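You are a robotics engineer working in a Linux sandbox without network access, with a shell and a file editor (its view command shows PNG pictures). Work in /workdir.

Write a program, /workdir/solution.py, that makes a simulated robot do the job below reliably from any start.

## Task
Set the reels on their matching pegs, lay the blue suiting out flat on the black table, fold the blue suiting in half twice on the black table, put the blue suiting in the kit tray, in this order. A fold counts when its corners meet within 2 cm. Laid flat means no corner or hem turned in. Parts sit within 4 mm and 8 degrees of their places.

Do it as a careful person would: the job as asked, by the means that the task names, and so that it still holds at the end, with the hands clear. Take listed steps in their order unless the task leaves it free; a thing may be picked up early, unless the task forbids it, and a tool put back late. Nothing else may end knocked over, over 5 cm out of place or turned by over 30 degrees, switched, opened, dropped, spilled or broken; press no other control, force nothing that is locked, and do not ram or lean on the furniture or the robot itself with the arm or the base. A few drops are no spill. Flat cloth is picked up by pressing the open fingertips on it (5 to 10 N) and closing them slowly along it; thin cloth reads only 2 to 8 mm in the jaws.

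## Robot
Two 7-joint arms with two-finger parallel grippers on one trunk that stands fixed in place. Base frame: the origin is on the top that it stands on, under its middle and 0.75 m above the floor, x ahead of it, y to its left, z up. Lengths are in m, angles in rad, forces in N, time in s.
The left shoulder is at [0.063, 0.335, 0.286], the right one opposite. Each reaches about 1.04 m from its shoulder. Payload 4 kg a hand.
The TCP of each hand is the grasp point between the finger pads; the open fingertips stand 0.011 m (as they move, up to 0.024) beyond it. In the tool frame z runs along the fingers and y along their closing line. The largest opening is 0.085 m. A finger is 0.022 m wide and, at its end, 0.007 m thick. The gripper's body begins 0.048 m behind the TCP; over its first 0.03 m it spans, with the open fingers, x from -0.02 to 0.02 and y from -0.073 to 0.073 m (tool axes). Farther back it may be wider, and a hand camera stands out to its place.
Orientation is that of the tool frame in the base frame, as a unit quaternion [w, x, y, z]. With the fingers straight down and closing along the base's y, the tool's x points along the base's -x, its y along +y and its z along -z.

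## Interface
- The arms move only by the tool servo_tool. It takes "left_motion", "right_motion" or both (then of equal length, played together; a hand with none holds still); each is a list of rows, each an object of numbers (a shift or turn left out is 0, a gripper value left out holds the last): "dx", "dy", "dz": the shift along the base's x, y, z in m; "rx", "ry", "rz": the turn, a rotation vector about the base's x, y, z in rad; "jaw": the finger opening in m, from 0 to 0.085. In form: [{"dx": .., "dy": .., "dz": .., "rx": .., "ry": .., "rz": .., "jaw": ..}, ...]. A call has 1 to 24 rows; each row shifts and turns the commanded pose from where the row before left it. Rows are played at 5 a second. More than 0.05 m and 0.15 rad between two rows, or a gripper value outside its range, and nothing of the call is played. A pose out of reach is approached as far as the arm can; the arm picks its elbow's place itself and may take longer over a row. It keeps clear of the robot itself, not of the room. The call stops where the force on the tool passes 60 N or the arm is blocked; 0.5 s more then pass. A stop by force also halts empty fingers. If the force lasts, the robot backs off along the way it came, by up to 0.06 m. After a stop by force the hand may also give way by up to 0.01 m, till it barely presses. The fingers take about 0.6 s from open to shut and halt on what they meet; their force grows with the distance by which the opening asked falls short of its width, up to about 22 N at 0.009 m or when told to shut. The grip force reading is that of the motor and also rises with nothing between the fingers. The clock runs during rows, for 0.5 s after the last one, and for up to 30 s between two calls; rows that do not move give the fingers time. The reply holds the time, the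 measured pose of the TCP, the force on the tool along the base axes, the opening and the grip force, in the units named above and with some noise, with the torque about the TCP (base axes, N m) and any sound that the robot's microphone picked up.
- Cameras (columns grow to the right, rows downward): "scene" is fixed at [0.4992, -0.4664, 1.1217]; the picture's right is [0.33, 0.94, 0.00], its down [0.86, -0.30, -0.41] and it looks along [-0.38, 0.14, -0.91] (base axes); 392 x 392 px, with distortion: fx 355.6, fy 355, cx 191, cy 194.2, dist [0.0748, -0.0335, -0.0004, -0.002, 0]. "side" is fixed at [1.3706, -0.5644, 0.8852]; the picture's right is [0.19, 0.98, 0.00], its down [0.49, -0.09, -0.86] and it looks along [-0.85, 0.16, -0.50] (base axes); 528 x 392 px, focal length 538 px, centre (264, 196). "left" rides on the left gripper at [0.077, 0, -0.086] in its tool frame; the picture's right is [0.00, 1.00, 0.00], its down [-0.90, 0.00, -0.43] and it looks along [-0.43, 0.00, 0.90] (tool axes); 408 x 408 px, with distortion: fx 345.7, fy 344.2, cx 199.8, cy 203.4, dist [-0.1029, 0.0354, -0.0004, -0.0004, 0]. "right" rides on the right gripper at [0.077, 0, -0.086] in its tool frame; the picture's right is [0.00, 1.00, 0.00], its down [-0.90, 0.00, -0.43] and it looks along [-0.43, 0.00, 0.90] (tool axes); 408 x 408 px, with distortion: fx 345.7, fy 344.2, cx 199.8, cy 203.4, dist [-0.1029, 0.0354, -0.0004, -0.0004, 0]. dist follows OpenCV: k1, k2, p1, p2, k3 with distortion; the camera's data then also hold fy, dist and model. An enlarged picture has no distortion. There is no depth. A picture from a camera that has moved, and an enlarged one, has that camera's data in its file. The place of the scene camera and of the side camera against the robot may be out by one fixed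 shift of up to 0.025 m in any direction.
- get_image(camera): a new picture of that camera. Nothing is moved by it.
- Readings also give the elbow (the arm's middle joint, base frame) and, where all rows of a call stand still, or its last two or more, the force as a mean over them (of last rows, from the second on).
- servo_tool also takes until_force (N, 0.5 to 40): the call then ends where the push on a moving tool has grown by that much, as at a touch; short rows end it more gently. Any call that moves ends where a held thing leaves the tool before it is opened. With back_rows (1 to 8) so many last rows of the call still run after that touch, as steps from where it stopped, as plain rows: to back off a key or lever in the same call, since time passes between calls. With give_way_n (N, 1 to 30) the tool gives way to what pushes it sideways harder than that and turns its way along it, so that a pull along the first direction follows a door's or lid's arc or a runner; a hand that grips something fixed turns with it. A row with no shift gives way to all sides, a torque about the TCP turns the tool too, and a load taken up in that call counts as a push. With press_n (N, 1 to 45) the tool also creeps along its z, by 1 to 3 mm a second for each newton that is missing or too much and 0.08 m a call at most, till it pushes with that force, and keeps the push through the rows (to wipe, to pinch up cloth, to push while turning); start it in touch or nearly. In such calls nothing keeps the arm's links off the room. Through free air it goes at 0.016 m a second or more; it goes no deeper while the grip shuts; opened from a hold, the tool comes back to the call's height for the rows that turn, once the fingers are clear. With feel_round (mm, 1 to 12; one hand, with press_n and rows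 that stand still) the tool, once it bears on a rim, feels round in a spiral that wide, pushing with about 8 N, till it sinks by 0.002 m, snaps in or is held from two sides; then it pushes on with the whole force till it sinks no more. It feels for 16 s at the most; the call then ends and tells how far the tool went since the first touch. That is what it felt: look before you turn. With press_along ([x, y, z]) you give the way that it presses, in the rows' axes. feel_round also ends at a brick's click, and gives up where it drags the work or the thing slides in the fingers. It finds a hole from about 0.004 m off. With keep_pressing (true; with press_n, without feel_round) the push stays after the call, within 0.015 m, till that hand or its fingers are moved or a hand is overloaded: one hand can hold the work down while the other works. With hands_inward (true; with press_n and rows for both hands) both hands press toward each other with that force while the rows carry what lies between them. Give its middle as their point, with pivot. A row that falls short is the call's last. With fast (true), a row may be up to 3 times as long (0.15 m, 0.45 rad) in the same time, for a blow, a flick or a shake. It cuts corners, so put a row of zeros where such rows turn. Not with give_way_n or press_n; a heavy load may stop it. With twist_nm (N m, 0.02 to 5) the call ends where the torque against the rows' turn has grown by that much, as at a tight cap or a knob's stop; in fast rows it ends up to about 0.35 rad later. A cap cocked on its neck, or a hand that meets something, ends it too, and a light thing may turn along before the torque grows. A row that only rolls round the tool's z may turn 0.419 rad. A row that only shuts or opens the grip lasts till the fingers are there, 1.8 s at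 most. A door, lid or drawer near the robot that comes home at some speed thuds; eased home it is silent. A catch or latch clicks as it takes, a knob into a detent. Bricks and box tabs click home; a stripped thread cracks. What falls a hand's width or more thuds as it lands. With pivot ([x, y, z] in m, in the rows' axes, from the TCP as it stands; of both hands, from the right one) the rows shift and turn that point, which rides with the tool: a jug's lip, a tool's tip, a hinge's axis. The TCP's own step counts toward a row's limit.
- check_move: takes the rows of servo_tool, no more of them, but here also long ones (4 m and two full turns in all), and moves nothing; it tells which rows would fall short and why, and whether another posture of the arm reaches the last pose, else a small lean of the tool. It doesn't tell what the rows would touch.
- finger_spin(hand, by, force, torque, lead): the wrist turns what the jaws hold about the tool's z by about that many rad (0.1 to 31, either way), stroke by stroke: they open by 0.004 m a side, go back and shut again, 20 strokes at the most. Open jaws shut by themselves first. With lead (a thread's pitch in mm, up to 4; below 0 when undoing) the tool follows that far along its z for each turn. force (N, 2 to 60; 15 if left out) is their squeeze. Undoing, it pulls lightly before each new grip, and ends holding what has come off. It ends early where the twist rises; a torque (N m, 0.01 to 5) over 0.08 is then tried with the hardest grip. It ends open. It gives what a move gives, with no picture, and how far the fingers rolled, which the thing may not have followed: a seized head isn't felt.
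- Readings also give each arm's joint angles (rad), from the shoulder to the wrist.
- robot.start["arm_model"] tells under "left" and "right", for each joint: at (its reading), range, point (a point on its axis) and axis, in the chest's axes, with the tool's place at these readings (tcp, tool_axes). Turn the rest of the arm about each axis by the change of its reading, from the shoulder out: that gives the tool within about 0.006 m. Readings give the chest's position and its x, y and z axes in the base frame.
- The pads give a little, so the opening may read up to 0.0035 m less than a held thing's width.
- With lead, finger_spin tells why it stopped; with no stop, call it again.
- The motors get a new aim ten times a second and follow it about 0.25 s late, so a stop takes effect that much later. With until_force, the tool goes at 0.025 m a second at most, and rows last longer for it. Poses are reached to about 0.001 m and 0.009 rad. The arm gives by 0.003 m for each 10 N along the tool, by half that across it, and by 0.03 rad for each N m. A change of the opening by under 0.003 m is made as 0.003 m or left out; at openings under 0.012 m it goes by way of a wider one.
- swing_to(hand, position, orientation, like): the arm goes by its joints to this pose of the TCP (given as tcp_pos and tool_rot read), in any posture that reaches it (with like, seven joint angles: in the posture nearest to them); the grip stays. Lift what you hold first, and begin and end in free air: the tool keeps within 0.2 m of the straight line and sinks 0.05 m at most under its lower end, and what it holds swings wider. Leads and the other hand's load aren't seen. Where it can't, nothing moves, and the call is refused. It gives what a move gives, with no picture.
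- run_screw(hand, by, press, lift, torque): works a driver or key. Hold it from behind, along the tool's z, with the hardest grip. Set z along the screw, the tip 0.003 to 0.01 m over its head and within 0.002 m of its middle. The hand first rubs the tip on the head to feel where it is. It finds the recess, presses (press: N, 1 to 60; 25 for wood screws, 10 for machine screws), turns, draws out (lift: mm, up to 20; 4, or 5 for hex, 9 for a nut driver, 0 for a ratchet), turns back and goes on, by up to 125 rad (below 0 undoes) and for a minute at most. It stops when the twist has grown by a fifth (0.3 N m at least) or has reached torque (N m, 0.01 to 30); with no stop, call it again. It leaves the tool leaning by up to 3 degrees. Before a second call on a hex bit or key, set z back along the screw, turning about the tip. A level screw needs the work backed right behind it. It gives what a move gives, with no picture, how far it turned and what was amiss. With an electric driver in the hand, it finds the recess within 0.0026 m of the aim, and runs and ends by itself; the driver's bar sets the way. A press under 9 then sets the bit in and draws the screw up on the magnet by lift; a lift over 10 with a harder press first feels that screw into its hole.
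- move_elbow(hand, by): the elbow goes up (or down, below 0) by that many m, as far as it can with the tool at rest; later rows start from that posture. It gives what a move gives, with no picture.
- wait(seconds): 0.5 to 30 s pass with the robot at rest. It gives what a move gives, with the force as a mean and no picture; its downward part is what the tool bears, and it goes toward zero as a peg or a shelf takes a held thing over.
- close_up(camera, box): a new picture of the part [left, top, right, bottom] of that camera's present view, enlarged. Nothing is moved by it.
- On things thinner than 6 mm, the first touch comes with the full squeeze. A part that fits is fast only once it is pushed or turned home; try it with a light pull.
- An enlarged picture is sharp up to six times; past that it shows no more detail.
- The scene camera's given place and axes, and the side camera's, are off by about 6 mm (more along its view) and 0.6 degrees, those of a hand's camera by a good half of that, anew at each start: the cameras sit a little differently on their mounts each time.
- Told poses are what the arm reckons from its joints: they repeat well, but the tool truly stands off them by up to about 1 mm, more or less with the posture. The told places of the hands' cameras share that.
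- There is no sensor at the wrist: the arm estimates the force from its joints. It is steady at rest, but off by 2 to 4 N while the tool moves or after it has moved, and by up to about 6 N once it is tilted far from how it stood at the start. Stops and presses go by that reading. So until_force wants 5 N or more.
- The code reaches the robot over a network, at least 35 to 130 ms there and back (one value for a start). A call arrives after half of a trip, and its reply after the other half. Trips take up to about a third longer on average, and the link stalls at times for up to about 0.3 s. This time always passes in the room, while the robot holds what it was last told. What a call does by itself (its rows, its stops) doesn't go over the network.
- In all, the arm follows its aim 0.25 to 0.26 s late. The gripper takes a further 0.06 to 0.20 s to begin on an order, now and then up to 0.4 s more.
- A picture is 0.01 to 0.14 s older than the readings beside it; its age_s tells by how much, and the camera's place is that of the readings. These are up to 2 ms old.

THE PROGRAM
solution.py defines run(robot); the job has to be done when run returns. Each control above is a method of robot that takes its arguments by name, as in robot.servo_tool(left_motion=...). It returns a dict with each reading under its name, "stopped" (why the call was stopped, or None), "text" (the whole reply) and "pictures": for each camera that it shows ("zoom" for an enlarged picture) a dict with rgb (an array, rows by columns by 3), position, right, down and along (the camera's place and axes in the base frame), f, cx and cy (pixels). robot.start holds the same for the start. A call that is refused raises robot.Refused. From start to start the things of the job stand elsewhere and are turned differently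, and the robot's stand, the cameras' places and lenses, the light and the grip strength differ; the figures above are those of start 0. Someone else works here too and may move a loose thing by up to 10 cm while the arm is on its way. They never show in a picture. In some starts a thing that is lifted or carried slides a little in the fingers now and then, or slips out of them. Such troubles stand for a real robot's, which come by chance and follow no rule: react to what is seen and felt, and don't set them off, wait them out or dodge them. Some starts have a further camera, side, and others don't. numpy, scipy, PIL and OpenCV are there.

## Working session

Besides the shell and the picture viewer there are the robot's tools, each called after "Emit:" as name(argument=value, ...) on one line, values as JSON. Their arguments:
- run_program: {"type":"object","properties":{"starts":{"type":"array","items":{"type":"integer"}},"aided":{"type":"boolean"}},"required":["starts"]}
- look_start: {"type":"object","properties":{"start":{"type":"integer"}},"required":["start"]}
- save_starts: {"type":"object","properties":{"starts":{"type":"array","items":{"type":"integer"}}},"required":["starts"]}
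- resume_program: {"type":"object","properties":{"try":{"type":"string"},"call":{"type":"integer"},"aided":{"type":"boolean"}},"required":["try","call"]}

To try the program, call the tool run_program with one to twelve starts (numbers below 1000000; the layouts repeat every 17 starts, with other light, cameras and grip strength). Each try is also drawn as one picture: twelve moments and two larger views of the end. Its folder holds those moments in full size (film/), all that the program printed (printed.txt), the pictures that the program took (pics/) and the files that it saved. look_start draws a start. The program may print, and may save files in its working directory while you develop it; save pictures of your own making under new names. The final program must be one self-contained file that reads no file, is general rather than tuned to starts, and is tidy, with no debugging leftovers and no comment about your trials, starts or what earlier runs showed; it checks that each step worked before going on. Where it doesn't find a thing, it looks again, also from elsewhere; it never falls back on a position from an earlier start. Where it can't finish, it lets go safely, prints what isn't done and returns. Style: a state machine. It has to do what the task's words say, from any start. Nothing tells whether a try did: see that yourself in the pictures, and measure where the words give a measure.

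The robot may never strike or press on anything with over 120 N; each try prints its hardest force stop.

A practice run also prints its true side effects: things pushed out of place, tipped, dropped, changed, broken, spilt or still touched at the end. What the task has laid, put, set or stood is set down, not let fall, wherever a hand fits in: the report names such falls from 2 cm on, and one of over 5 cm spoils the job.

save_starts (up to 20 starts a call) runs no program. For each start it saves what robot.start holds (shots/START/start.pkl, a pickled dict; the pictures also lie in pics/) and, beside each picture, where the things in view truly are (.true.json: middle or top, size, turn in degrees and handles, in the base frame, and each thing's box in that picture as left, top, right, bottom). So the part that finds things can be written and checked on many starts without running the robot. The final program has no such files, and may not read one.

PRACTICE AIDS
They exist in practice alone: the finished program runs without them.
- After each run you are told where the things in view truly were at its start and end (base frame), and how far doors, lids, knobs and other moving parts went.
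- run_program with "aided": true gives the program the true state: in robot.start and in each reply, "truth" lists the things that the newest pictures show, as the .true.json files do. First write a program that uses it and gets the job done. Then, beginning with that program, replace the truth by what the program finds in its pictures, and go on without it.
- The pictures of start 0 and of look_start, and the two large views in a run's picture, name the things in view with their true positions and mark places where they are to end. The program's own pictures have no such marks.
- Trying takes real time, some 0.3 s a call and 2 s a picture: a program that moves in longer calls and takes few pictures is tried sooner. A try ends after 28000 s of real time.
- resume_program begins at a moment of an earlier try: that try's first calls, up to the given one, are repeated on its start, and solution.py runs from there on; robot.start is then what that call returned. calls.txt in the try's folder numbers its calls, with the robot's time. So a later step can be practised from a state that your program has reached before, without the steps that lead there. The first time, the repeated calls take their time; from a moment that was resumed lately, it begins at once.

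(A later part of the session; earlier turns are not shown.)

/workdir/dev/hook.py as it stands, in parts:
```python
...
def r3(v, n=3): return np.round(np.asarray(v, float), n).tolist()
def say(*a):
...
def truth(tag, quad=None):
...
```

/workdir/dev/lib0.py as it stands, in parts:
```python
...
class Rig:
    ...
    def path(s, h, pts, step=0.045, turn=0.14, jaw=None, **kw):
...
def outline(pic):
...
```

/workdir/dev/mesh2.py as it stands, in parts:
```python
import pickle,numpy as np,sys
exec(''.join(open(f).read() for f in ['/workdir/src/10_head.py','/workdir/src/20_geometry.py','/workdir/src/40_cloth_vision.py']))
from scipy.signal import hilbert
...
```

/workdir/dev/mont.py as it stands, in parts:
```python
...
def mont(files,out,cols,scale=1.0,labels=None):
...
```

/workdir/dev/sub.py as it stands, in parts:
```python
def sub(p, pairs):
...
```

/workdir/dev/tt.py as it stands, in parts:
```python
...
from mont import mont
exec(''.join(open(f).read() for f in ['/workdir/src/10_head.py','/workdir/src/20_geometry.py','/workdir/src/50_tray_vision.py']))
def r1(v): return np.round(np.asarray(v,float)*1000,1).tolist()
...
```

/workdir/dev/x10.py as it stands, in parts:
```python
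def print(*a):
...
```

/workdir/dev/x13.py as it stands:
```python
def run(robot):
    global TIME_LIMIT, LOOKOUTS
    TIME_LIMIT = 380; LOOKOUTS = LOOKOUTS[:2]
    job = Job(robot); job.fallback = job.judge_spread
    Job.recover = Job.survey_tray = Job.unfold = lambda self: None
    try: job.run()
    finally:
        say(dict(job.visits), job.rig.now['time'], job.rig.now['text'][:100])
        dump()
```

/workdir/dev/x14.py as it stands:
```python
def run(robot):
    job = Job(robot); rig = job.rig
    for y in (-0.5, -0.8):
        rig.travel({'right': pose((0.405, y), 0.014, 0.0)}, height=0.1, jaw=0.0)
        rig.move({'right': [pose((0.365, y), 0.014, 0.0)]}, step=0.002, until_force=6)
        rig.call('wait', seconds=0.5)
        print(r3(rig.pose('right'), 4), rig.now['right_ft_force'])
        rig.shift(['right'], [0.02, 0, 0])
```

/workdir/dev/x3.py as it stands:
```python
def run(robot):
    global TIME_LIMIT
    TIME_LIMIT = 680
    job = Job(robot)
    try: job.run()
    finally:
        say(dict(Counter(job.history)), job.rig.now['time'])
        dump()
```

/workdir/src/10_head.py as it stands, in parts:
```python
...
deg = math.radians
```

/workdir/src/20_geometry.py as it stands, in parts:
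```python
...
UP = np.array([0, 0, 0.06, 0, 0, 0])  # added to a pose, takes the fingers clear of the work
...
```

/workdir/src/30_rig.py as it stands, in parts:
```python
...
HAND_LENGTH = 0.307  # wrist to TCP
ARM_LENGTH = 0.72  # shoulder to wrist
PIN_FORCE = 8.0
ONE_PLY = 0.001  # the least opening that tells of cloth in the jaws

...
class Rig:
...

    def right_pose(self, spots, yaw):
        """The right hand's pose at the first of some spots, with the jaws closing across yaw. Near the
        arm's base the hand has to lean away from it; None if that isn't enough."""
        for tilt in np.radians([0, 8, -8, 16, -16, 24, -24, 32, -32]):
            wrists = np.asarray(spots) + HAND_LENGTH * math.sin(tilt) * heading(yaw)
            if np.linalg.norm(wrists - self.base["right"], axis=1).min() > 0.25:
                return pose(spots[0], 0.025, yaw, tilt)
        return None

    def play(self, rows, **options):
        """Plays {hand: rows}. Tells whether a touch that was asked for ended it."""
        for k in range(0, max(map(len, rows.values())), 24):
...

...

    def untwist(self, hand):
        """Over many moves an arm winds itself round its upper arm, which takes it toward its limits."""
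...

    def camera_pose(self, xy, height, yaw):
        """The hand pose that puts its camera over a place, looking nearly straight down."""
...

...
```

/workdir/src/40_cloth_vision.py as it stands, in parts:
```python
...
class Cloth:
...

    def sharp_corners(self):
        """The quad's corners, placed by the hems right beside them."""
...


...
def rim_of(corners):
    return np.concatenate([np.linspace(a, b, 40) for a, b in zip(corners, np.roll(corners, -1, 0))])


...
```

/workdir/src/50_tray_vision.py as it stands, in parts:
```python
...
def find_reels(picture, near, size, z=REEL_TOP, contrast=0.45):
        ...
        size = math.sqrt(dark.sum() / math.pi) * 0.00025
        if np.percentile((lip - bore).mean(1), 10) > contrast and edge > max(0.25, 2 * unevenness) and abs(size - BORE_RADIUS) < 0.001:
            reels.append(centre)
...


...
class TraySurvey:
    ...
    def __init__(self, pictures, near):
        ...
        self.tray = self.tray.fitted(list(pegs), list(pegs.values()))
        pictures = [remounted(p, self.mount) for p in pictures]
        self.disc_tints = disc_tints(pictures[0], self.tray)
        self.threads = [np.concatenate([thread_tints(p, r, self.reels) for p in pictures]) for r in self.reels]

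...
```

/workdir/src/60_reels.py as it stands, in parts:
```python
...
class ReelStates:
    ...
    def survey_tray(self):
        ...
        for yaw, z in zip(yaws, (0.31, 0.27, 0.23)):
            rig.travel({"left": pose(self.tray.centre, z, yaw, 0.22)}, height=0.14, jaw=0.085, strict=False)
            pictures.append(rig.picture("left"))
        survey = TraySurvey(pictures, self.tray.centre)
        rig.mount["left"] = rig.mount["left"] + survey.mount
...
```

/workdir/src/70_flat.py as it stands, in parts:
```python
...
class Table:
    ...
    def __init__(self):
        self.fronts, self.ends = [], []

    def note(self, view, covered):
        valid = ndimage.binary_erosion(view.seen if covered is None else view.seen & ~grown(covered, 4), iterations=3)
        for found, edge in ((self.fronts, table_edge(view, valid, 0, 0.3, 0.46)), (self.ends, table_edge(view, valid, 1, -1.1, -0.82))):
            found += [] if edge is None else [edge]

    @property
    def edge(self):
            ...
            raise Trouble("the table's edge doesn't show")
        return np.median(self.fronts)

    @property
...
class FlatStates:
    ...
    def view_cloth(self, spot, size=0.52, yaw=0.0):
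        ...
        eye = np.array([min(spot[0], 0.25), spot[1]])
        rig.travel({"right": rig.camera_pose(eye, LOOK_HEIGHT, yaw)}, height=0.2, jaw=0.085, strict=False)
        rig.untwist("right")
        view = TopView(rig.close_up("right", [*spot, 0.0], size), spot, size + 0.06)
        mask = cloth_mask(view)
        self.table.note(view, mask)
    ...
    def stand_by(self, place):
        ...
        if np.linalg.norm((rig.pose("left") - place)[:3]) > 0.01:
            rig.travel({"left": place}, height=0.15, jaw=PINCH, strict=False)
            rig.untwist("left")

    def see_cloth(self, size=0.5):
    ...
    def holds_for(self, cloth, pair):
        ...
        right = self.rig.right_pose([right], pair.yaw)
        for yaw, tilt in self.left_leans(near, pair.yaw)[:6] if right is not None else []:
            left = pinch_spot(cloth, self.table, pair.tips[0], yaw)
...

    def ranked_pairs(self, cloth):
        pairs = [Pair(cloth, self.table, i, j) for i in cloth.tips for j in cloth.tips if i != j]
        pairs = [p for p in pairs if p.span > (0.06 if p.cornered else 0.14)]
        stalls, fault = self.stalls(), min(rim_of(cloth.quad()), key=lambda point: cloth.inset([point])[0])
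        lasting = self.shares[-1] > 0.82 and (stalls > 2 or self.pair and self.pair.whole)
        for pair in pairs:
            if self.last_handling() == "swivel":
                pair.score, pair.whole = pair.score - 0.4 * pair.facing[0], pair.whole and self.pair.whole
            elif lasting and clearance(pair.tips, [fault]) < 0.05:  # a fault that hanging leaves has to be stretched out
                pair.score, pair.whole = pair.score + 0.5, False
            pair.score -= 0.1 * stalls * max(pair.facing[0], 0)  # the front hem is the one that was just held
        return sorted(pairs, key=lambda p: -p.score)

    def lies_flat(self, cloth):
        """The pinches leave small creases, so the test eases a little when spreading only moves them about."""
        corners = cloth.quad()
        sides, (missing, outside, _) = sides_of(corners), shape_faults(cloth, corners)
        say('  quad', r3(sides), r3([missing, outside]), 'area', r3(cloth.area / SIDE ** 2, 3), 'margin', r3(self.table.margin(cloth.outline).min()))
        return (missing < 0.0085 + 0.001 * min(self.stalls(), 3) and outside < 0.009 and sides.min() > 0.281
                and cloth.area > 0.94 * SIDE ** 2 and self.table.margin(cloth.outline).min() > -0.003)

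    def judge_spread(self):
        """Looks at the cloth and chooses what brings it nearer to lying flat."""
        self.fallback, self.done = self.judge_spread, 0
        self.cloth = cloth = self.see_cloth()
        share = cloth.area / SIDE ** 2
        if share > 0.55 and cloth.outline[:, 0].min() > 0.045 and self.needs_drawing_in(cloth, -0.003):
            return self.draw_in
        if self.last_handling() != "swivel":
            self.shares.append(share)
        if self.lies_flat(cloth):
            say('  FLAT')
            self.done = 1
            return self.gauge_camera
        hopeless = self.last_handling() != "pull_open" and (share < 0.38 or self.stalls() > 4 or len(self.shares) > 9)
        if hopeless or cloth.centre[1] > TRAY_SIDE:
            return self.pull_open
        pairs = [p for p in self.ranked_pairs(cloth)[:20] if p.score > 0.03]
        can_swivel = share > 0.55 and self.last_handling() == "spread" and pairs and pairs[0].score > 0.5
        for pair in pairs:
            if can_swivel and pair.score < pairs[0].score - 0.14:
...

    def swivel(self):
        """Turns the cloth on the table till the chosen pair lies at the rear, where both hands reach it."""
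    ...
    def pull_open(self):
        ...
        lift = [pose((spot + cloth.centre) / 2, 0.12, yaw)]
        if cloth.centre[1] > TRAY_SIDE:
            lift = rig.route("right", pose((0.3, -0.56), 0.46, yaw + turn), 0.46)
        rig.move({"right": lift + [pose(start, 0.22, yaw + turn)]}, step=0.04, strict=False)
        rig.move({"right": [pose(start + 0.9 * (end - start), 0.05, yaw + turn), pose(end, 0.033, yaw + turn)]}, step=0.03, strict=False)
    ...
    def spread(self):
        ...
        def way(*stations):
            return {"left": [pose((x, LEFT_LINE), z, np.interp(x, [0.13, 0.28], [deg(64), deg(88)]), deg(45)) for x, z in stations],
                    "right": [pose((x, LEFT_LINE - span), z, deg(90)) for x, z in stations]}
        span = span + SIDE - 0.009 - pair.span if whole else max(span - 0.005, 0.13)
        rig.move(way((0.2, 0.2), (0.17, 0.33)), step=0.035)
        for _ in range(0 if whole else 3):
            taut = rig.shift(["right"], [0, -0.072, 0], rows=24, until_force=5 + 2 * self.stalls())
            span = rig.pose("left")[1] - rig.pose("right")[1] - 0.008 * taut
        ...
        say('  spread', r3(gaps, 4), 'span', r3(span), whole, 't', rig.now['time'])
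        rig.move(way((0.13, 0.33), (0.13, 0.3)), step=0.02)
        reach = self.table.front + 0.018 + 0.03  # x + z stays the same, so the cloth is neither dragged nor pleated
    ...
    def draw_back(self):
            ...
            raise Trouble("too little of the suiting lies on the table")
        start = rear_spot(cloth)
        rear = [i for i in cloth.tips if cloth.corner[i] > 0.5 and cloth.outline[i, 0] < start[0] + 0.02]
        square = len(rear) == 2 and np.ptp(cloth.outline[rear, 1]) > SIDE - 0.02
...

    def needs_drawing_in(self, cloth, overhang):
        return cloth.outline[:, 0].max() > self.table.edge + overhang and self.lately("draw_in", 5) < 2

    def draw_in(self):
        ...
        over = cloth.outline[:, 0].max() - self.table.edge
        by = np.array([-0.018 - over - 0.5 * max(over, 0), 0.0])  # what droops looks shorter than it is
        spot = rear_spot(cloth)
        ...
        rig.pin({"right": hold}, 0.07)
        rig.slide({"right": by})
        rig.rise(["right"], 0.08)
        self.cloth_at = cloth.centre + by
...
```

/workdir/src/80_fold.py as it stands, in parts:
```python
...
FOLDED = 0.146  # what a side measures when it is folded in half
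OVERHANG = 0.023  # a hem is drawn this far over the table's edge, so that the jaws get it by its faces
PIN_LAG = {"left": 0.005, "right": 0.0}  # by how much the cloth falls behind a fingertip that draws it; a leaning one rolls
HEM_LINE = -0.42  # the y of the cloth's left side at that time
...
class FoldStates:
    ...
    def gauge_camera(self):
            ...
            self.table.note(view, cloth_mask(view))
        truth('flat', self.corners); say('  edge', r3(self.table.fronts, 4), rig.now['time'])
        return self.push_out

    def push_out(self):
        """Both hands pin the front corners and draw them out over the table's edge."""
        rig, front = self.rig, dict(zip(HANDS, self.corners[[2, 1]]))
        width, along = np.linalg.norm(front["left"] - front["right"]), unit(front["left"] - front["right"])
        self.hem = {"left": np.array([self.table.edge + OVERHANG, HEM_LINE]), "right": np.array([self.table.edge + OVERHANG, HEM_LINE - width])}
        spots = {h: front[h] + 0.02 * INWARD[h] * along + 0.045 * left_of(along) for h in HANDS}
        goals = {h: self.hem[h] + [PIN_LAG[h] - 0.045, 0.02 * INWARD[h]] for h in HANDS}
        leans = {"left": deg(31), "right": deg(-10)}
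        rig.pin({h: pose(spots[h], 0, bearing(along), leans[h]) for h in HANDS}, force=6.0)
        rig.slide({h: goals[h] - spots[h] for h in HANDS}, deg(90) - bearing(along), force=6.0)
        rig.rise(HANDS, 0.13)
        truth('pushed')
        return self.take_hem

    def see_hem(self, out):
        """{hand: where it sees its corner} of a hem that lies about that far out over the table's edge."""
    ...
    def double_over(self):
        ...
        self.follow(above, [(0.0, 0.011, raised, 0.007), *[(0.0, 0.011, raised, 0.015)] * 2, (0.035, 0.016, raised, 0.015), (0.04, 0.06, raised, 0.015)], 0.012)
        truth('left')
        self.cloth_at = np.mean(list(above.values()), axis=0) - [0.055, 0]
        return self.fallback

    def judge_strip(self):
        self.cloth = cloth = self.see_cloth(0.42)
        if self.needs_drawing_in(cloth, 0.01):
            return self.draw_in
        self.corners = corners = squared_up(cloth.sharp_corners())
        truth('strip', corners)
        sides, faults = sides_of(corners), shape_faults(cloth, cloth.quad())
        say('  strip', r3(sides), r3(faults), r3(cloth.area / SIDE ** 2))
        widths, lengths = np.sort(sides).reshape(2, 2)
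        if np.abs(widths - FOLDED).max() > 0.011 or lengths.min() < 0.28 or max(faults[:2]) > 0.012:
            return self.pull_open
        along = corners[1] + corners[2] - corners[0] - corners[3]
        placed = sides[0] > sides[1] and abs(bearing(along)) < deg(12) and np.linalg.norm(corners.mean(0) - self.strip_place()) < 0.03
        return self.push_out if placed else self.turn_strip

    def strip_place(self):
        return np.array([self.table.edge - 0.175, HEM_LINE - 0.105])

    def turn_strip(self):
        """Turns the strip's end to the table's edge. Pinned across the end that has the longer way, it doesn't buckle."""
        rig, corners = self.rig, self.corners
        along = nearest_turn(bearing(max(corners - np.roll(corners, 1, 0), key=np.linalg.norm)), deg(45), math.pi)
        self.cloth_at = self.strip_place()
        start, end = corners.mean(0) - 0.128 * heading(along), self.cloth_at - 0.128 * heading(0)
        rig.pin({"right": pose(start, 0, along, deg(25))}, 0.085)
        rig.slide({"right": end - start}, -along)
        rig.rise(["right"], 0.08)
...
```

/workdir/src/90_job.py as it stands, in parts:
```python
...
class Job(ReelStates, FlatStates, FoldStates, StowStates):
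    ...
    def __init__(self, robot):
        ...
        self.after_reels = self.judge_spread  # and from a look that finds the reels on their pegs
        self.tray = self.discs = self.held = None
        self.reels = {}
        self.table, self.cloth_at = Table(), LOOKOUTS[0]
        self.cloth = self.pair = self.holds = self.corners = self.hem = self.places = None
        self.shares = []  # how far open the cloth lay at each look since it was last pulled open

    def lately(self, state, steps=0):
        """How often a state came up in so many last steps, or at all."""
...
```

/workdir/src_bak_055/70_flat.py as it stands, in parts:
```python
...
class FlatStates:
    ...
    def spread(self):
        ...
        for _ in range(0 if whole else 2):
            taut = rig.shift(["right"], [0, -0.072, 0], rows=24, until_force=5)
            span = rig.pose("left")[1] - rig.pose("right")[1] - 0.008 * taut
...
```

View /workdir/view/a.png

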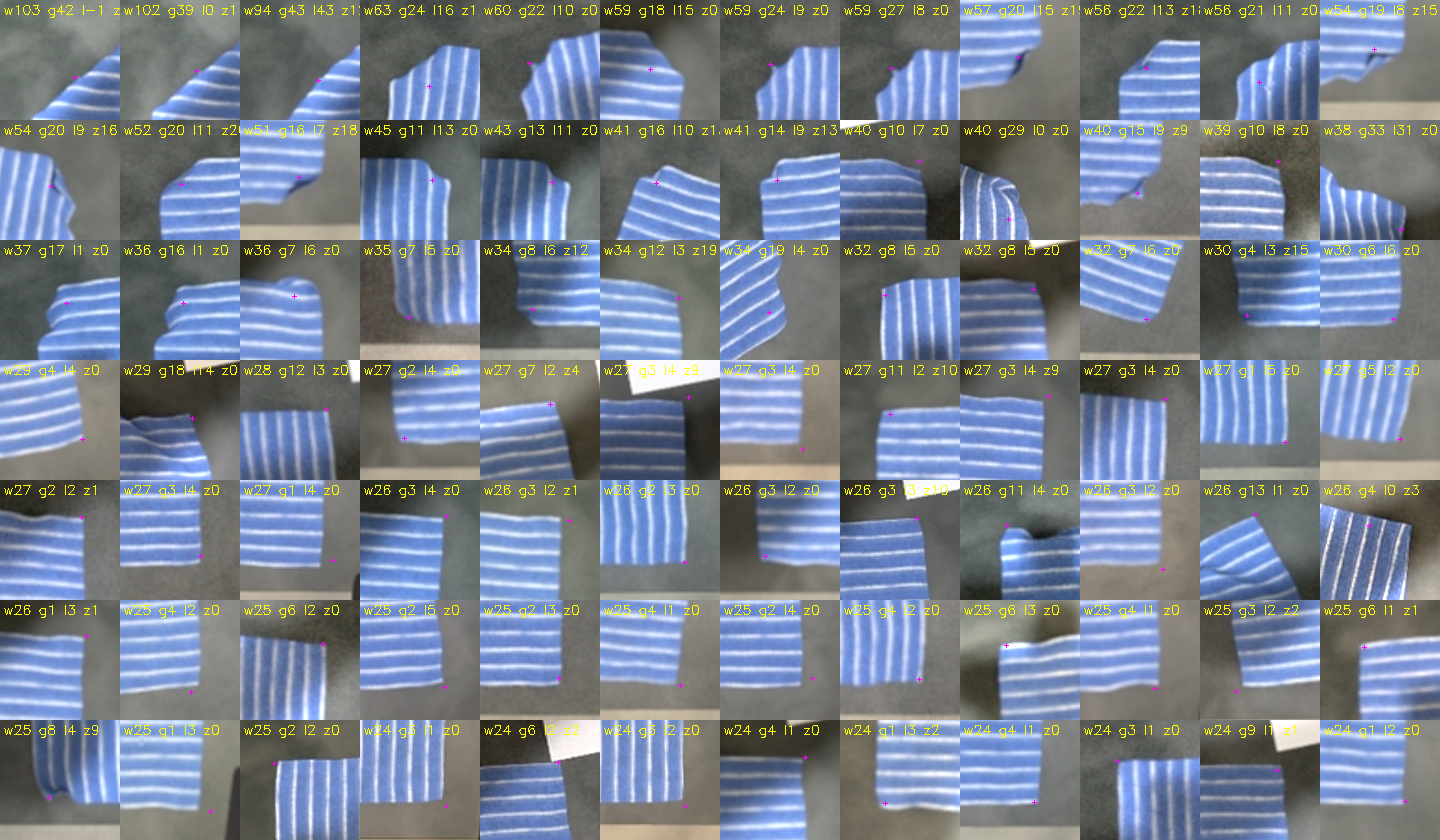

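```bash
cd /workdir && cat > dev/db.py <<'EOF'
import sys,pickle,glob,re
import numpy as np
for r in sorted(glob.glob('/workdir/runs/'+sys.argv[1]+'*')):
    L=pickle.load(open(r+'/log.pkl','rb')); T=open(r+'/log.txt').read().split('\n')
    for i,l in enumerate(T):
        if l.startswith('  back') and T[i+1].startswith('look'):
            a,b=T[i-1],T[i+1]
            A,B=(np.array(eval(x[x.index('[['):])) for x in (a,b))
            oa,ob=(L[int(x.split()[1])]['cloth']['outline'] for x in (a,b))
            print(r[-3:],l.strip(),'open',b.split()[3],'rear seen %d->%d'%(oa[:,0].min()*1000,ob[:,0].min()*1000),'front seen %d'%(ob[:,0].max()*1000),'true x',sorted(B[:,0].tolist()),T[i+2][:28] if 'draw' in T[i+2] else '')
EOF
python dev/db.py 059
```

```text
539 back False [-0.052, 0.0] open 0.67 rear seen 133->109 front seen 390 true x [106, 165, 387, 393]   draw in [-0.036, 0.0] [ 0.
539 back True [-0.081, -0.007] open 0.98 rear seen 139->60 front seen 358 true x [63, 63, 356, 359] 
539 back False [-0.077, 0.0] open 0.67 rear seen 157->126 front seen 388 true x [128, 156, 389, 402]   draw in [-0.034, 0.0] [ 0.
540 back False [-0.061, 0.0] open 0.85 rear seen 144->82 front seen 395 true x [80, 238, 337, 391]   draw in [-0.04, 0.0] [ 0.1
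540 back True [-0.097, 0.025] open 0.99 rear seen 131->41 front seen 359 true x [42, 67, 331, 360] 
541 back False [-0.083, 0.0] open 0.89 rear seen 165->82 front seen 390 true x [82, 202, 356, 401]   draw in [-0.032, 0.0] [ 0.
541 back False [-0.095, 0.0] open 0.99 rear seen 178->84 front seen 387 true x [86, 110, 382, 387]   draw in [-0.028, 0.0] [ 0.
541 back False [-0.056, 0.0] open 1.0 rear seen 139->85 front seen 387 true x [92, 105, 383, 388]   draw in [-0.028, 0.0] [ 0.
541 back True [-0.112, -0.0] open 0.97 rear seen 158->49 front seen 350 true x [53, 61, 342, 343] 
541 back False [-0.076, 0.0] open 0.99 rear seen 159->85 front seen 383 true x [88, 108, 383, 383]   draw in [-0.021, 0.0] [ 0.
541 back False [-0.059, 0.0] open 0.99 rear seen 142->86 front seen 389 true x [99, 106, 377, 392]   draw in [-0.031, 0.0] [ 0.
542 back True [-0.078, -0.007] open 1.0 rear seen 136->61 front seen 362 true x [66, 67, 360, 360] 
543 back False [-0.112, 0.0] open 0.75 rear seen 192->78 front seen 410 true x [79, 185, 365, 375]   draw in [-0.066, 0.0] [ 0.
543 back False [-0.06, 0.0] open 0.94 rear seen 140->74 front seen 377 true x [93, 99, 363, 378]   draw in [-0.017, 0.0] [ 0.
543 back False [-0.059, 0.0] open 0.93 rear seen 139->72 front seen 375 true x [89, 98, 362, 371] 
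543 back False [-0.059, 0.0] open 0.98 rear seen 140->84 front seen 390 true x [99, 118, 382, 390]   draw in [-0.035, 0.0] [ 0.
544 back False [-0.057, 0.0] open 0.86 rear seen 131->78 front seen 375 true x [86, 132, 359, 382]   draw in [-0.021, 0.0] [ 0.
544 back False [-0.066, 0.0] open 0.97 rear seen 141->78 front seen 376 true x [86, 129, 382, 382]   draw in [-0.023, 0.0] [ 0.
545 back True [-0.125, 0.009] open 0.99 rear seen 147->26 front seen 353 true x [27, 68, 315, 357] 
546 back False [-0.085, 0.0] open 0.88 rear seen 168->77 front seen 355 true x [82, 127, 351, 355] 
546 back False [-0.081, 0.0] open 0.89 rear seen 163->84 front seen 370 true x [89, 139, 352, 370] 
546 back True [-0.144, -0.002] open 0.98 rear seen 184->51 front seen 362 true x [51, 69, 327, 359] 
546 back False [-0.076, 0.0] open 0.99 rear seen 158->85 front seen 395 true x [93, 128, 382, 395]   draw in [-0.04, 0.0] [ 0.1
546 back True [-0.107, -0.018] open 0.99 rear seen 159->57 front seen 364 true x [60, 69, 345, 354] 
546 back True [-0.122, -0.026] open 1.0 rear seen 179->61 front seen 366 true x [61, 72, 341, 354] 
546 back False [-0.089, 0.0] open 0.47 rear seen 172->152 front seen 391 true x [166, 177, 392, 408] 
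547 back True [-0.101, -0.019] open 0.99 rear seen 141->47 front seen 357 true x [45, 66, 336, 359] 
548 back False [-0.079, 0.0] open 0.89 rear seen 165->87 front seen 403 true x [85, 130, 375, 410]   draw in [-0.048, 0.0] [ 0.
548 back True [-0.089, -0.009] open 0.98 rear seen 145->61 front seen 368 true x [60, 74, 354, 366] 
549 back False [-0.078, 0.0] open 0.83 rear seen 151->76 front seen 389 true x [83, 131, 379, 382]   draw in [-0.046, 0.0] [ 0.
549 back False [-0.053, 0.0] open 0.96 rear seen 126->75 front seen 375 true x [96, 123, 377, 385]   draw in [-0.025, 0.0] [ 0.
549 back True [-0.118, -0.048] open 1.0 rear seen 140->30 front seen 343 true x [36, 62, 325, 353] 
550 back False [-0.074, 0.0] open 0.97 rear seen 155->85 front seen 394 true x [117, 125, 375, 399]   draw in [-0.042, 0.0] [ 0.
550 back False [-0.063, 0.0] open 0.98 rear seen 144->85 front seen 389 true x [97, 108, 380, 389]   draw in [-0.034, 0.0] [ 0.
550 back False [-0.072, 0.0] open 0.98 rear seen 153->84 front seen 383 true x [84, 107, 379, 385]   draw in [-0.024, 0.0] [ 0.
550 back False [-0.099, 0.0] open 0.67 rear seen 180->85 front seen 393 true x [85, 333, 340, 385]   draw in [-0.04, 0.0] [ 0.1
550 back False [-0.083, 0.0] open 0.92 rear seen 164->82 front seen 393 true x [95, 178, 352, 397]   draw in [-0.039, 0.0] [ 0.
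550 back False [-0.061, 0.0] open 0.98 rear seen 142->87 front seen 392 true x [87, 121, 376, 395]   draw in [-0.037, 0.0] [ 0.
```

```bash
cd /workdir && grep -l "until_force" dev/x1*.py; grep -n -B6 -A8 "until_force" dev/x13.py dev/x14.py | head -60; cat dev/rl.py; cat dev/sub.py; python - <<'EOF'
import pickle,cv2,numpy as np,sys
sys.path.insert(0,'/workdir/dev')
from mont import mont
L=pickle.load(open('/workdir/runs/059_start539/log.pkl','rb'))
ims=[np.ascontiguousarray(L[k]['pic']['rgb'][...,::-1]) for k in (39,)]
print(L[39]['tcp'],L[39]['pic']['position'])
M=pickle.load(open('/workdir/runs/059_start545/log.pkl','rb'))
ims+=[np.ascontiguousarray(e['pic']['rgb'][...,::-1]) for e in M[-4:]]
ims=[cv2.resize(i,(300,300),interpolation=cv2.INTER_AREA) for i in ims]
mont(ims,'/workdir/view/a.png',5,1.0,['539 right','545 right','545 L1','L2','L3'])
EOF
```

```text
dev/x14.py
dev/x14.py-1-def run(robot):
dev/x14.py-2-    job = Job(robot); rig = job.rig
dev/x14.py-3-    for y in (-0.5, -0.8):
dev/x14.py-4-        rig.travel({'right': pose((0.405, y), 0.014, 0.0)}, height=0.1, jaw=0.0)
dev/x14.py:5:        rig.move({'right': [pose((0.365, y), 0.014, 0.0)]}, step=0.002, until_force=6)
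dev/x14.py-6-        rig.call('wait', seconds=0.5)
dev/x14.py-7-        print(r3(rig.pose('right'), 4), rig.now['right_ft_force'])
dev/x14.py-8-        rig.shift(['right'], [0.02, 0, 0])
import sys,pickle,glob,re
src=''.join(open(f).read() for f in sorted(glob.glob('/workdir/src/*.py')))
exec(src)
from collections import Counter
n=Counter()
for run in sys.argv[1:]:
  for r in sorted(glob.glob('/workdir/runs/'+run+'*')):
    L=pickle.load(open(r+'/log.pkl','rb'))
    for k,e in enumerate(L):
        if e['cam']=='left' and e['tcp']['left'][0][2]>0.2 and e['truth']:
            R=[np.array(t['middle'][:2]) for t in e['truth'] if 'reel' in t['name'] and 'middle' in t]
            c=[t['middle'][:2] for t in e['truth'] if t['name']=='kit tray' and 'middle' in t]
            if not c: continue
            F=find_reels(e['pic'],c[0],0.56)
            miss=sum(all(np.linalg.norm(f-q)>0.012 for f in F) for q in R); false=sum(all(np.linalg.norm(f-q)>0.012 for q in R) for f in F)
            n['reels']+=len(R); n['miss']+=miss; n['false']+=false
            if miss or false: print(r[-3:],k,'m%d f%d'%(miss,false),end='; ')
print(n)
def sub(p, pairs):
    s=open(p).read()
    for a,b in pairs:
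        if isinstance(a,tuple):
            i=s.index(a[0]); j=s.index(a[1],i) if a[1] else len(s); s=s[:i]+b+s[j:]
        else:
            assert s.count(a)==1,(p,a,s.count(a)); s=s.replace(a,b)
    open(p,'w').write(s)
{'left': ([0.3601, 0.2993, 0.2399], [0.0, 0.867, -0.498, 0.001], 0.044), 'right': ([0.3258, 0.0242, 0.176], [0.384, 0.794, -0.464, -0.081], 0.0848)} [0.4103 0.0097 0.2521]
```

View /workdir/view/a.png

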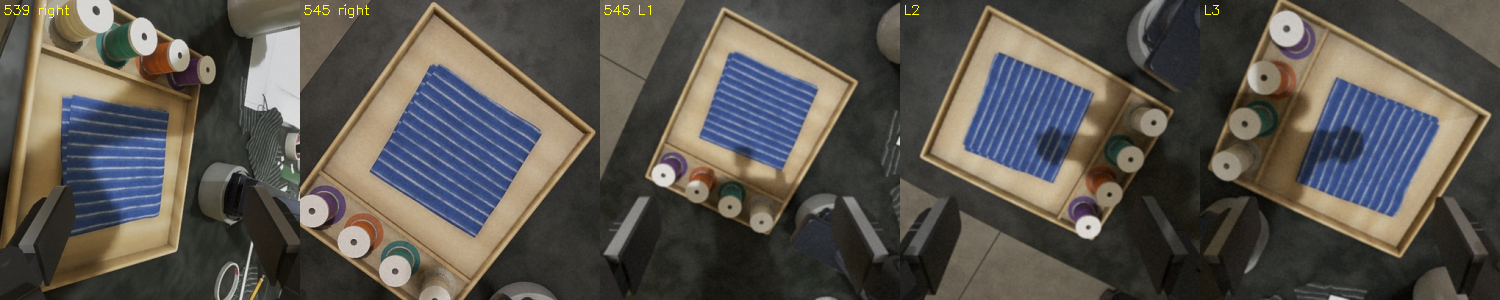

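```bash
cd /workdir && cat > /tmp/ed1.py <<'EOF'
import sys; sys.path.insert(0,'/workdir/dev')
from sub import sub
sub('src/30_rig.py', [
(('    def right_pose(self, spots, yaw):','    def play('), '''    def right_pose(self, spots, yaw):
        """The right hand's pose at the first of some spots, with the jaws closing across yaw. Near the
        arm's base the hand has to lean away from it."""
        tilt = max(np.radians([0, 8, -8, 16, -16, 24, -24, 32, -32]), key=lambda tilt: min(self.wrist_room(spots, yaw, tilt), WRIST_ROOM))
        return pose(spots[0], 0.025, yaw, tilt)

    def wrist_room(self, spots, yaw, tilt):
        """How near the right wrist comes to its arm's base while the fingers stand on these spots."""
        return np.linalg.norm(np.asarray(spots) + HAND_LENGTH * math.sin(tilt) * heading(yaw) - self.base["right"], axis=1).min()

'''),
('PIN_FORCE = 8.0\n', 'WRIST_ROOM = 0.25  # the wrist has to keep that far from over its arm\'s base\nPIN_FORCE = 8.0\n'),
(('    def untwist(self, hand):','    def camera_pose('), '''    def station(self, hand, target, height, jaw):
        """Takes an empty hand to a pose well above the table. An arm that has wound itself toward its limits is swung back."""
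        self.travel({hand: target}, height, jaw=jaw, strict=False)
        q, miss = self.now[hand + "_joint angles"], self.pose(hand) - target
        short = np.linalg.norm(miss[:3]) > 0.015 or np.abs(miss[3:]).max() > 0.1
        if short or abs(q[2]) > 1.3 or abs(math.sin(q[1]) * math.sin(q[2])) > 0.35:
            side, easy = 1 if hand == "right" else -1, self.easy_yaw(hand, target)
            with suppress(Trouble):
                self.swing(hand, target, [side * (easy - math.pi), 0.4, 0.0, 1.4, 0.0, 1.35, side * nearest_turn(target[3] - easy, 0.0)])
            say('  untwist', hand, short, r3(q, 2), r3(self.now[hand + "_joint angles"], 2), r3(self.pose(hand) - target))

'''),
])
sub('src/40_cloth_vision.py', [
('''    def sharp_corners(self):''', '''    def dents(self, least):
        """Places on the quad's rim that the cloth falls short of, the worst first. A blunt corner counts for more."""
        corners = self.quad()
        rim = rim_of(corners)
        depth = -self.inset(rim)
        for k, corner in enumerate(corners):
            reach = self.outline @ unit(corner - self.centre)
            tip = self.outline[reach > reach.max() - 0.01]
            depth[k * len(rim) // 4] += 0.4 * max(np.ptp(tip @ left_of(unit(corner - self.centre))) - 0.026, 0)
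        worst = np.flatnonzero((depth == ndimage.maximum_filter1d(depth, 17, mode="wrap")) & (depth > least))
        return list(rim[worst[np.argsort(-depth[worst])]])

    def sharp_corners(self):'''),
('np.linspace(a, b, 40) for a, b in zip(corners', 'np.linspace(a, b, 40, endpoint=False) for a, b in zip(corners'),
])
sub('src/50_tray_vision.py', [
('''        pictures = [remounted(p, self.mount) for p in pictures]
        self.disc_tints = disc_tints(pictures[0], self.tray)
        self.threads = [np.concatenate([thread_tints(p, r, self.reels) for p in pictures]) for r in self.reels]''',
'''        self.pictures = [remounted(p, self.mount) for p in pictures]
        self.disc_tints = disc_tints(self.pictures[0], self.tray)
        self.threads = [np.concatenate([thread_tints(p, r, self.reels) for p in self.pictures]) for r in self.reels]'''),
])
sub('src/60_reels.py', [
('''            rig.travel({"left": pose(self.tray.centre, z, yaw, 0.22)}, height=0.14, jaw=0.085, strict=False)''',
 '''            rig.travel({"left": pose(self.tray.centre, z, yaw, 0.22)}, height=0.14, jaw=0.085, strict=False)'''),
('survey = TraySurvey(pictures, self.tray.centre)', 'self.survey = survey = TraySurvey(pictures, self.tray.centre)'),
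])
sub('src/70_flat.py', [
('''        self.fronts, self.ends = [], []

    def note(self, view, covered):
        valid = ndimage.binary_erosion(view.seen if covered is None else view.seen & ~grown(covered, 4), iterations=3)
''', '''        self.fronts, self.ends = [], []
        self.felt = None  # where a fingertip met the front edge
        self.sight_error = np.zeros(3)  # by how much pictures from above place that edge wrongly

    def note(self, view, covered):
        valid = ndimage.binary_erosion(view.seen if covered is None else view.seen & ~grown(covered, 4), iterations=3)
'''),
('        return np.median(self.fronts)\n', '        return self.felt or np.median(self.fronts)\n'),
(('        rig.travel({"right": rig.camera_pose(eye, LOOK_HEIGHT, yaw)}','        mask = cloth_mask(view)'),
'''        rig.station("right", rig.camera_pose(eye, LOOK_HEIGHT, yaw), 0.2, 0.085)
        picture = rig.close_up("right", [*spot, 0.0], size)
        view = TopView({**picture, "position": picture["position"] - self.table.sight_error}, spot, size + 0.06)
'''),
('''            rig.travel({"left": place}, height=0.15, jaw=PINCH, strict=False)
            rig.untwist("left")
''', '''            rig.station("left", place, 0.15, PINCH)
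'''),
('''        for yaw, tilt in self.left_leans(near, pair.yaw)[:6] if right is not None else []:''',
 '''        if self.rig.wrist_room([right[:2]], *right[3:5]) < WRIST_ROOM:
            return None
        for yaw, tilt in self.left_leans(near, pair.yaw)[:6]:'''),
(('    def ranked_pairs(self, cloth):','    def swivel(self):'), '''    def ranked_pairs(self, cloth):
        pairs = [Pair(cloth, self.table, i, j) for i in cloth.tips for j in cloth.tips if i != j]
        pairs = [p for p in pairs if p.span > (0.06 if p.cornered else 0.14)]
        stalls, fault = self.stalls(), min(rim_of(cloth.quad()), key=lambda point: cloth.inset([point])[0])
        lasting = self.shares[-1] > 0.82 and (stalls > 2 or self.pair and self.pair.whole)
        for pair in pairs:
            if self.last_handling() == "swivel":
                pair.score, pair.whole = pair.score - 0.4 * pair.facing[0], pair.whole and self.pair.whole
            elif lasting and clearance(pair.tips, [fault]) < 0.05:  # a fault that hanging leaves has to be stretched out
                pair.score, pair.whole = pair.score + 0.5, False
            pair.score -= 0.1 * stalls * max(pair.facing[0], 0)  # the front hem is the one that was just held
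        return sorted(pairs, key=lambda p: -p.score)

    def rear_hem(self, cloth):
        """Spread by its rear hem the cloth turns over, so what was tucked under comes to lie on top."""
        corners = squared_up(cloth.quad())[[3, 0]]
        pair = Pair(cloth, self.table, *(np.linalg.norm(cloth.outline - corner, axis=1).argmin() for corner in corners))
        pair.span, pair.score = np.linalg.norm(corners[0] - corners[1]), 1.0
        pair.whole = pair.span > SIDE - 0.012
        return pair

    def worth_smoothing(self, cloth, dent):
        """A first stroke is always tried, and more of them as long as they help."""
        depth = -cloth.inset([dent])[0]
        before = [old for place, old in self.smoothed if np.linalg.norm(place - dent) < 0.04]
        return depth < 0.05 and len(before) < 3 and depth < min(before, default=1.0) - 0.003

    def judge_spread(self):
        """Looks at the cloth and chooses what brings it nearer to lying flat."""
        self.fallback, self.done = self.judge_spread, 0
        self.cloth = cloth = self.see_cloth()
        share = cloth.area / SIDE ** 2
        if share > 0.55 and cloth.outline[:, 0].min() > 0.045 and self.needs_drawing_in(cloth, -0.003):
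            return self.draw_in
        if self.last_handling() != "swivel" and not self.smoothed:
            self.shares.append(share)
        corners = cloth.quad()
        sides, outside = sides_of(corners), shape_faults(cloth, corners)[1]
        ease = 0.0005 * min(self.stalls(), 4)  # the pinches leave small creases, which spreading only moves about
        square = share > 0.88 and sides.min() > 0.275 and sides.max() < 0.325 and outside < 0.014
        dents = cloth.dents(0.0105 + ease) if square else []
        say('  quad', r3(sides), r3(outside), 'dents', [(r3(d, 2), r3(-cloth.inset([d])[0])) for d in dents], 'area', r3(share), 'margin', r3(self.table.margin(cloth.outline).min()), square)
        if square and not dents and share > 0.94 and sides.min() > 0.281 and outside < 0.009 + ease and self.table.margin(cloth.outline).min() > -0.006:
            say('  FLAT')
            self.done = 1
            return self.gauge_camera
        self.dent = next((dent for dent in dents if self.worth_smoothing(cloth, dent)), None)
        if self.dent is not None:
            return self.smooth
        self.smoothed = []
        hopeless = self.last_handling() != "pull_open" and (share < 0.38 or self.stalls() > 5 or len(self.shares) > 10)
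        if hopeless or cloth.centre[1] > TRAY_SIDE:
            return self.pull_open
        return self.choose_pair([self.rear_hem(cloth)] * bool(dents) + self.ranked_pairs(cloth)[:20])

    def choose_pair(self, pairs):
        """Takes the best pair that the hands reach, unless a much better one can be brought within reach."""
        pairs = [pair for pair in pairs if pair.score > 0.03]
        can_swivel = self.cloth.area > 0.55 * SIDE ** 2 and self.last_handling() == "spread" and pairs and pairs[0].score > 0.5
        for pair in pairs:
            if can_swivel and pair.score < pairs[0].score - 0.14:
                break
            self.pair, self.holds = pair, self.holds_for(self.cloth, pair)
            if self.holds:
                say('  pair', 'score', r3(pair.score), 'hem', r3(pair.hem, 2), r3(pair.corners, 1), pair.whole, 'best', r3(pairs[0].score), 'facing', r3(pair.facing, 1), 'stalls', self.stalls(), 'left', r3(self.holds['left'][:2]), r3(np.degrees(self.holds['left'][3:5]), 0))
                note('holds', holds=self.holds)
                return self.spread
        if can_swivel:
            self.pair = pairs[0]
            return self.swivel
        return self.pull_open

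    def smooth(self):
        """One fingertip holds the cloth while the other strokes out over a corner or hem that is turned up."""
        rig, cloth, dent = self.rig, self.cloth, self.dent
        depth = -cloth.inset([dent])[0]
        self.smoothed.append((dent, depth))
        out = unit(dent - cloth.outline[np.linalg.norm(cloth.outline - dent, axis=1) < depth + 0.02].mean(0) + 0.01 * unit(dent - cloth.centre))
        stroke = np.clip(2 * depth + 0.008, depth + 0.028, 0.084)
        spot = dent - stroke * out
        yaw = nearest_turn(bearing(out) + math.pi / 2, rig.easy_yaw("right", spot), math.pi)
        hold = rig.right_pose([spot, (spot + dent) / 2], yaw)
        hold[5] = deg(3) * np.sign(left_of(heading(yaw)) @ out)  # the stroking finger just clears the table
        say('  smooth', r3(dent), r3(depth), r3(out, 2), r3(np.degrees(hold[3:]), 0))
        rig.pin({"right": hold}, force=6.0)
        n = math.ceil(stroke / 0.006)
        dx, dy = (float(v) for v in out * stroke / (2 * n))
        rig.play({"right": [{"dx": dx, "dy": dy, "jaw": float(stroke * (k + 1) / n)} for k in range(n)]}, press_n=6.0, press_along=[0, 0, -1])
        rig.rise(["right"], 0.08)
        return self.judge_spread

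'''),
('[deg(64), deg(88)]', '[deg(60), deg(88)]'),
('until_force=5 + 2 * self.stalls())', 'until_force=5)'),
('rig.move(way((0.13, 0.33), (0.13, 0.3)), step=0.02)', 'rig.move(way((0.13, 0.33), (0.13, 0.3)), step=0.02, strict=False)'),
('rig.move(way((0.2, 0.2), (0.17, 0.33)), step=0.035)', 'rig.move(way((0.2, 0.2), (0.17, 0.33)), step=0.035, strict=False)'),
(('        start = rear_spot(cloth)\n','    def needs_drawing_in('), '''        rears = cloth.outline[:, 0].min()
        corners = [i for i in cloth.tips if cloth.corner[i] > 0.5 and cloth.outline[i, 0] < rear_spot(cloth)[0] + 0.02]
        if len(corners) == 2 and np.ptp(cloth.outline[corners, 1]) > SIDE - 0.02:
            by = np.array([self.table.front - 0.01 - SIDE, LEFT_LINE + 0.015]) - cloth.outline[corners].max(0)
        else:
            by = np.array([min(self.table.front - SIDE - 0.012 * (cloth.area > 0.5 * SIDE ** 2) - rears, -0.03), 0.0])
        by = self.pin_rear(cloth, by)
        say('  back', r3(by))
        rig.shift(HANDS, [0.035, 0, 0], rows=3)
        rig.let_go(["left"], (0.0, 0.0))
        rig.slide({"right": by - [0.035, 0]})
        rig.rise(["right"], 0.08)
        self.cloth_at = cloth.centre + by
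        return self.judge_spread

    def pin_rear(self, cloth, by):
        """Pins the cloth's rear side, to be drawn by a shift. Tells that shift, bent to the right as far as the arm needs."""
        spot = rear_spot(cloth)
        by = np.array([by[0], min(by[1], self.rig.base["right"][1] - 0.205 - spot[1])])
        self.rig.pin({"right": self.rig.right_pose([spot, spot + by], 0.0 if self.rig.pose("right")[3] < deg(90) else math.pi)}, 0.07)
        return by

'''),
('self.lately("draw_in", 5) < 2', 'self.lately("draw_in", 7) < 2'),
(('        by = np.array([-0.018 - over','        rig.slide({"right": by})\n'), '''        by = self.pin_rear(cloth, [-0.016 - over - 0.5 * max(over, 0), 0.0])  # what droops looks shorter than it is
        say('  draw in', r3(by))
'''),
])
sub('src/80_fold.py', [
('OVERHANG = 0.023 ', 'OVERHANG = 0.0215 '),
('{"left": 0.005, "right": 0.0}', '{"left": 0.003, "right": 0.0}'),
('''        truth('flat', self.corners); say('  edge', r3(self.table.fronts, 4), rig.now['time'])
        return self.push_out
''', '''        truth('flat', self.corners); say('  edge', r3(self.table.fronts, 4), rig.now['time'])
        return self.push_out if self.table.felt else self.feel_edge

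    def feel_edge(self):
        """The jaws will work within millimetres of the table's edge, so a fingertip checks where that is."""
        rig, seen, y = self.rig, self.table.edge, self.corners[:, 1].mean()
        start = pose((seen + FINGER_WIDTH / 2 + 0.011, y), 0.014, math.pi)
        rig.travel({"right": start + UP / 2}, jaw=0.0)
        touched = not rig.move({"right": [start]}, step=0.01, until_force=10) and rig.shift(["right"], [-0.022, 0, 0], rows=12, until_force=6)
        felt = rig.pose("right")[0] - FINGER_WIDTH / 2
        say('  felt', touched, r3(felt, 4), 'seen', r3(seen, 4), rig.now['right_ft_force'], rig.now['time'])
        rig.shift(["right"], [0.008, 0, 0])
        rig.rise(["right"], 0.08)
        if touched and abs(felt - seen) < 0.008:
            self.table.felt, self.table.sight_error = felt, np.array([seen - felt, 0.0, 0.0])
            self.corners = self.corners + [felt - seen, 0.0]
        return self.push_out
'''),
('''        start, end = corners.mean(0) - 0.128 * heading(along), self.cloth_at - 0.128 * heading(0)
        rig.pin({"right": pose(start, 0, along, deg(25))}, 0.085)
''', '''        for reach, tilt in ((0.128, deg(25)), (0.128, deg(33)), (0.09, deg(33)), (0.05, deg(33))):
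            start, end = corners.mean(0) - reach * heading(along), self.cloth_at - reach * heading(0)
            if rig.wrist_room([start], along, tilt) > WRIST_ROOM:
                break
        rig.pin({"right": pose(start, 0, along, tilt)}, 0.085)
'''),
('''        if cloth.centre[1] > TRAY_SIDE:
            return self.judge_tray
''', '''        if cloth.centre[1] > TRAY_SIDE:
            return self.finish if self.lies_in_tray(cloth) else self.pull_open
'''),
])
sub('src/30_rig.py', [('ARM_LENGTH = 0.72 ', 'FINGER_WIDTH = 0.022\nARM_LENGTH = 0.72 ')])
sub('src/85_stow.py', [
(('''        truth('left')
        return self.judge_tray''', None), '''        truth('left')
        self.after_reels = self.judge_tray
        return self.make_way

    def make_way(self):
        self.rig.station("right", RIGHT_PARK, 0.25, 0.085)
        return self.survey_tray

    def lies_in_tray(self, cloth):
        truth('tray'); say('  in tray', r3(self.tray.local(cloth.quad())), r3(cloth.centre - self.tray.bed))
        return self.is_packet(cloth) and self.tray.floor_at(cloth.centre) > 0 and self.tray.room(cloth.outline).min() > 0

    def judge_tray(self):
        """The pictures that found the reels on their pegs should also show the packet. Else it is looked for."""
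        for picture in self.survey.pictures:
            view = TopView(picture, self.tray.bed, 0.3, TRAY_FLOOR)
            mask = cloth_mask(view)
            if mask is not None and self.lies_in_tray(Cloth(view, mask)):
                return self.finish
        return self.judge_packet

    def finish(self):
        self.done = 3
        self.rig.station("right", RIGHT_PARK, 0.25, 0.085)
        self.stand_by(LEFT_PARK)
'''),
])
sub('src/90_job.py', [
('self.tray = self.discs = self.held = None', 'self.tray = self.survey = self.discs = self.held = None'),
('self.cloth = self.pair = self.holds =', 'self.cloth = self.dent = self.pair = self.holds ='),
('''last pulled open
''', '''last pulled open
        self.smoothed = []  # (place, depth) of the dents that were stroked since it was last laid
'''),
])
EOF
python /tmp/ed1.py && bash dev/b.sh dev/hook.py dev/x3.py && grep -n "untwist\|judge_tray\|lies_flat\|self.park" src/*.py; python - <<'EOF'
import pickle
L=pickle.load(open('/workdir/runs/059_start542/log.pkl','rb'))
for e in L[:8]: print(e['cam'],e['tcp']['left'][0],None if not e['truth'] else [(t['name'],list(t.keys())[1:3]) for t in e['truth']][:3])
EOF
```

```text
1695 solution.py
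src/30_rig.py:151:            say('  untwist', hand, short, r3(q, 2), r3(self.now[hand + "_joint angles"], 2), r3(self.pose(hand) - target))
src/85_stow.py:40:        self.after_reels = self.judge_tray
src/85_stow.py:51:    def judge_tray(self):
scene [0.5414, -0.0421, 0.3164] [('kit tray', ['centre', 'size']), ('cream thread reel', ['centre', 'size']), ('teal thread reel', ['centre', 'size'])]
left [0.2287, -0.0557, 0.3099] [('kit tray', ['centre', 'size']), ('cream thread reel', ['centre', 'size']), ('teal thread reel', ['centre', 'size'])]
left [0.2297, -0.056, 0.2704] [('kit tray', ['centre', 'size']), ('cream thread reel', ['centre', 'size']), ('teal thread reel', ['centre', 'size'])]
left [0.2274, -0.0563, 0.2299] [('kit tray', ['centre', 'size']), ('cream thread reel', ['centre', 'size']), ('teal thread reel', ['centre', 'size'])]
left [0.2178, -0.0661, 0.3096] [('kit tray', ['centre', 'size']), ('cream thread reel', ['centre', 'size']), ('teal thread reel', ['centre', 'size'])]
left [0.218, -0.0667, 0.2698] [('kit tray', ['centre', 'size']), ('cream thread reel', ['centre', 'size']), ('teal thread reel', ['centre', 'size'])]
left [0.2179, -0.0659, 0.2303] [('kit tray', ['centre', 'size']), ('cream thread reel', ['centre', 'size']), ('teal thread reel', ['centre', 'size'])]
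left [0.173, -0.0551, 0.129] [('kit tray', ['centre', 'size']), ('cream thread reel', ['centre', 'size']), ('teal thread reel', ['centre', 'size'])]
```

```bash
cd /workdir && cat > /tmp/ed2.py <<'EOF'
import sys; sys.path.insert(0,'/workdir/dev')
from sub import sub
sub('src/70_flat.py', [
('''            self.done = 1
''', '''            self.done, self.smoothed = 1, []
'''),
('np.linalg.norm(corners[0] - corners[1]), 1.0', 'np.linalg.norm(corners[0] - corners[1]), 2.0'),
('self.rig.base["right"][1] - 0.205 - spot[1]', 'self.rig.base["right"][1] - 0.19 - spot[1]'),
('0.0 if self.rig.pose("right")[3] < deg(90) else math.pi)}', '0.0)}'),
])
sub('src/80_fold.py', [
('''            return self.finish if self.lies_in_tray(cloth) else self.pull_open
''', '''            self.after_reels = self.finish
            return self.make_way if self.lies_in_tray(cloth) else self.pull_open
'''),
])
EOF
python /tmp/ed2.py; sed -i "s/t\['middle'\]/t['centre']/g; s/'middle' in t/'centre' in t/g" dev/rl.py; time python dev/rl.py 055 059 039
```

```text
515 13 m1 f0; 515 37 m1 f0; 520 13 m1 f0; 521 1 m2 f0; 542 1 m3 f0; 542 2 m2 f0; 542 3 m1 f0; 542 4 m2 f0; 542 16 m1 f0; 542 17 m1 f0; 549 13 m1 f0; 406 14 m1 f0; 409 13 m1 f0; Counter({'reels': 1200, 'miss': 18, 'false': 0})
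real	1m17.925s
user	1m16.415s
sys	0m2.001s
```

```bash
cd /workdir && cat > /tmp/rl2.py <<'EOF'
import sys,pickle,glob,re
sys.path.insert(0,'/workdir/dev')
from mont import mont
src=''.join(open(f).read() for f in sorted(glob.glob('/workdir/src/*.py')))
src=src.replace("        if np.percentile((lip - bore)","        D.append((centre, np.percentile((lip - bore).mean(1), 10), edge, unevenness, size, np.percentile(np.nan_to_num(np.linalg.norm(rim - beyond, axis=1)),[60,70,80])))\n        if np.percentile((lip - bore)")
D=[]
exec(src)
ims=[]
for r,ks in (('055_start521',[1]),('059_start542',[1,2,3,4,16]),('055_start515',[13]),('059_start549',[13])):
    L=pickle.load(open('/workdir/runs/'+r+'/log.pkl','rb'))
    for k in ks:
        e=L[k]; D.clear()
        R=[np.array(t['centre'][:2]) for t in e['truth'] if 'reel' in t['name']]
        c=[t['centre'][:2] for t in e['truth'] if t['name']=='kit tray']
        F=find_reels(e['pic'],c[0],0.56)
        for q in R:
            if all(np.linalg.norm(f-q)>0.012 for f in F):
                print(r,k,[(np.round(d[1:5],4).tolist(),np.round(d[5],2).tolist()) for d in D if np.linalg.norm(d[0]-q)<0.012])
        print('   false cands',[(np.round(d[1:5],3).tolist(),np.round(d[5],2).tolist()) for d in D if all(np.linalg.norm(d[0]-q)>0.012 for q in R) and d[1]>0.35])
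        ims.append(np.ascontiguousarray(e['pic']['rgb'][...,::-1]))
mont(ims[:4],'/workdir/view/a.png',4,1.0,['']*4)
EOF
python /tmp/rl2.py
```

```text
Traceback (most recent call last):
  File "/tmp/rl2.py", line 14, in <module>
    c=[t['centre'][:2] for t in e['truth'] if t['name']=='kit tray']
       ~^^^^^^^^^^
KeyError: 'centre'
```

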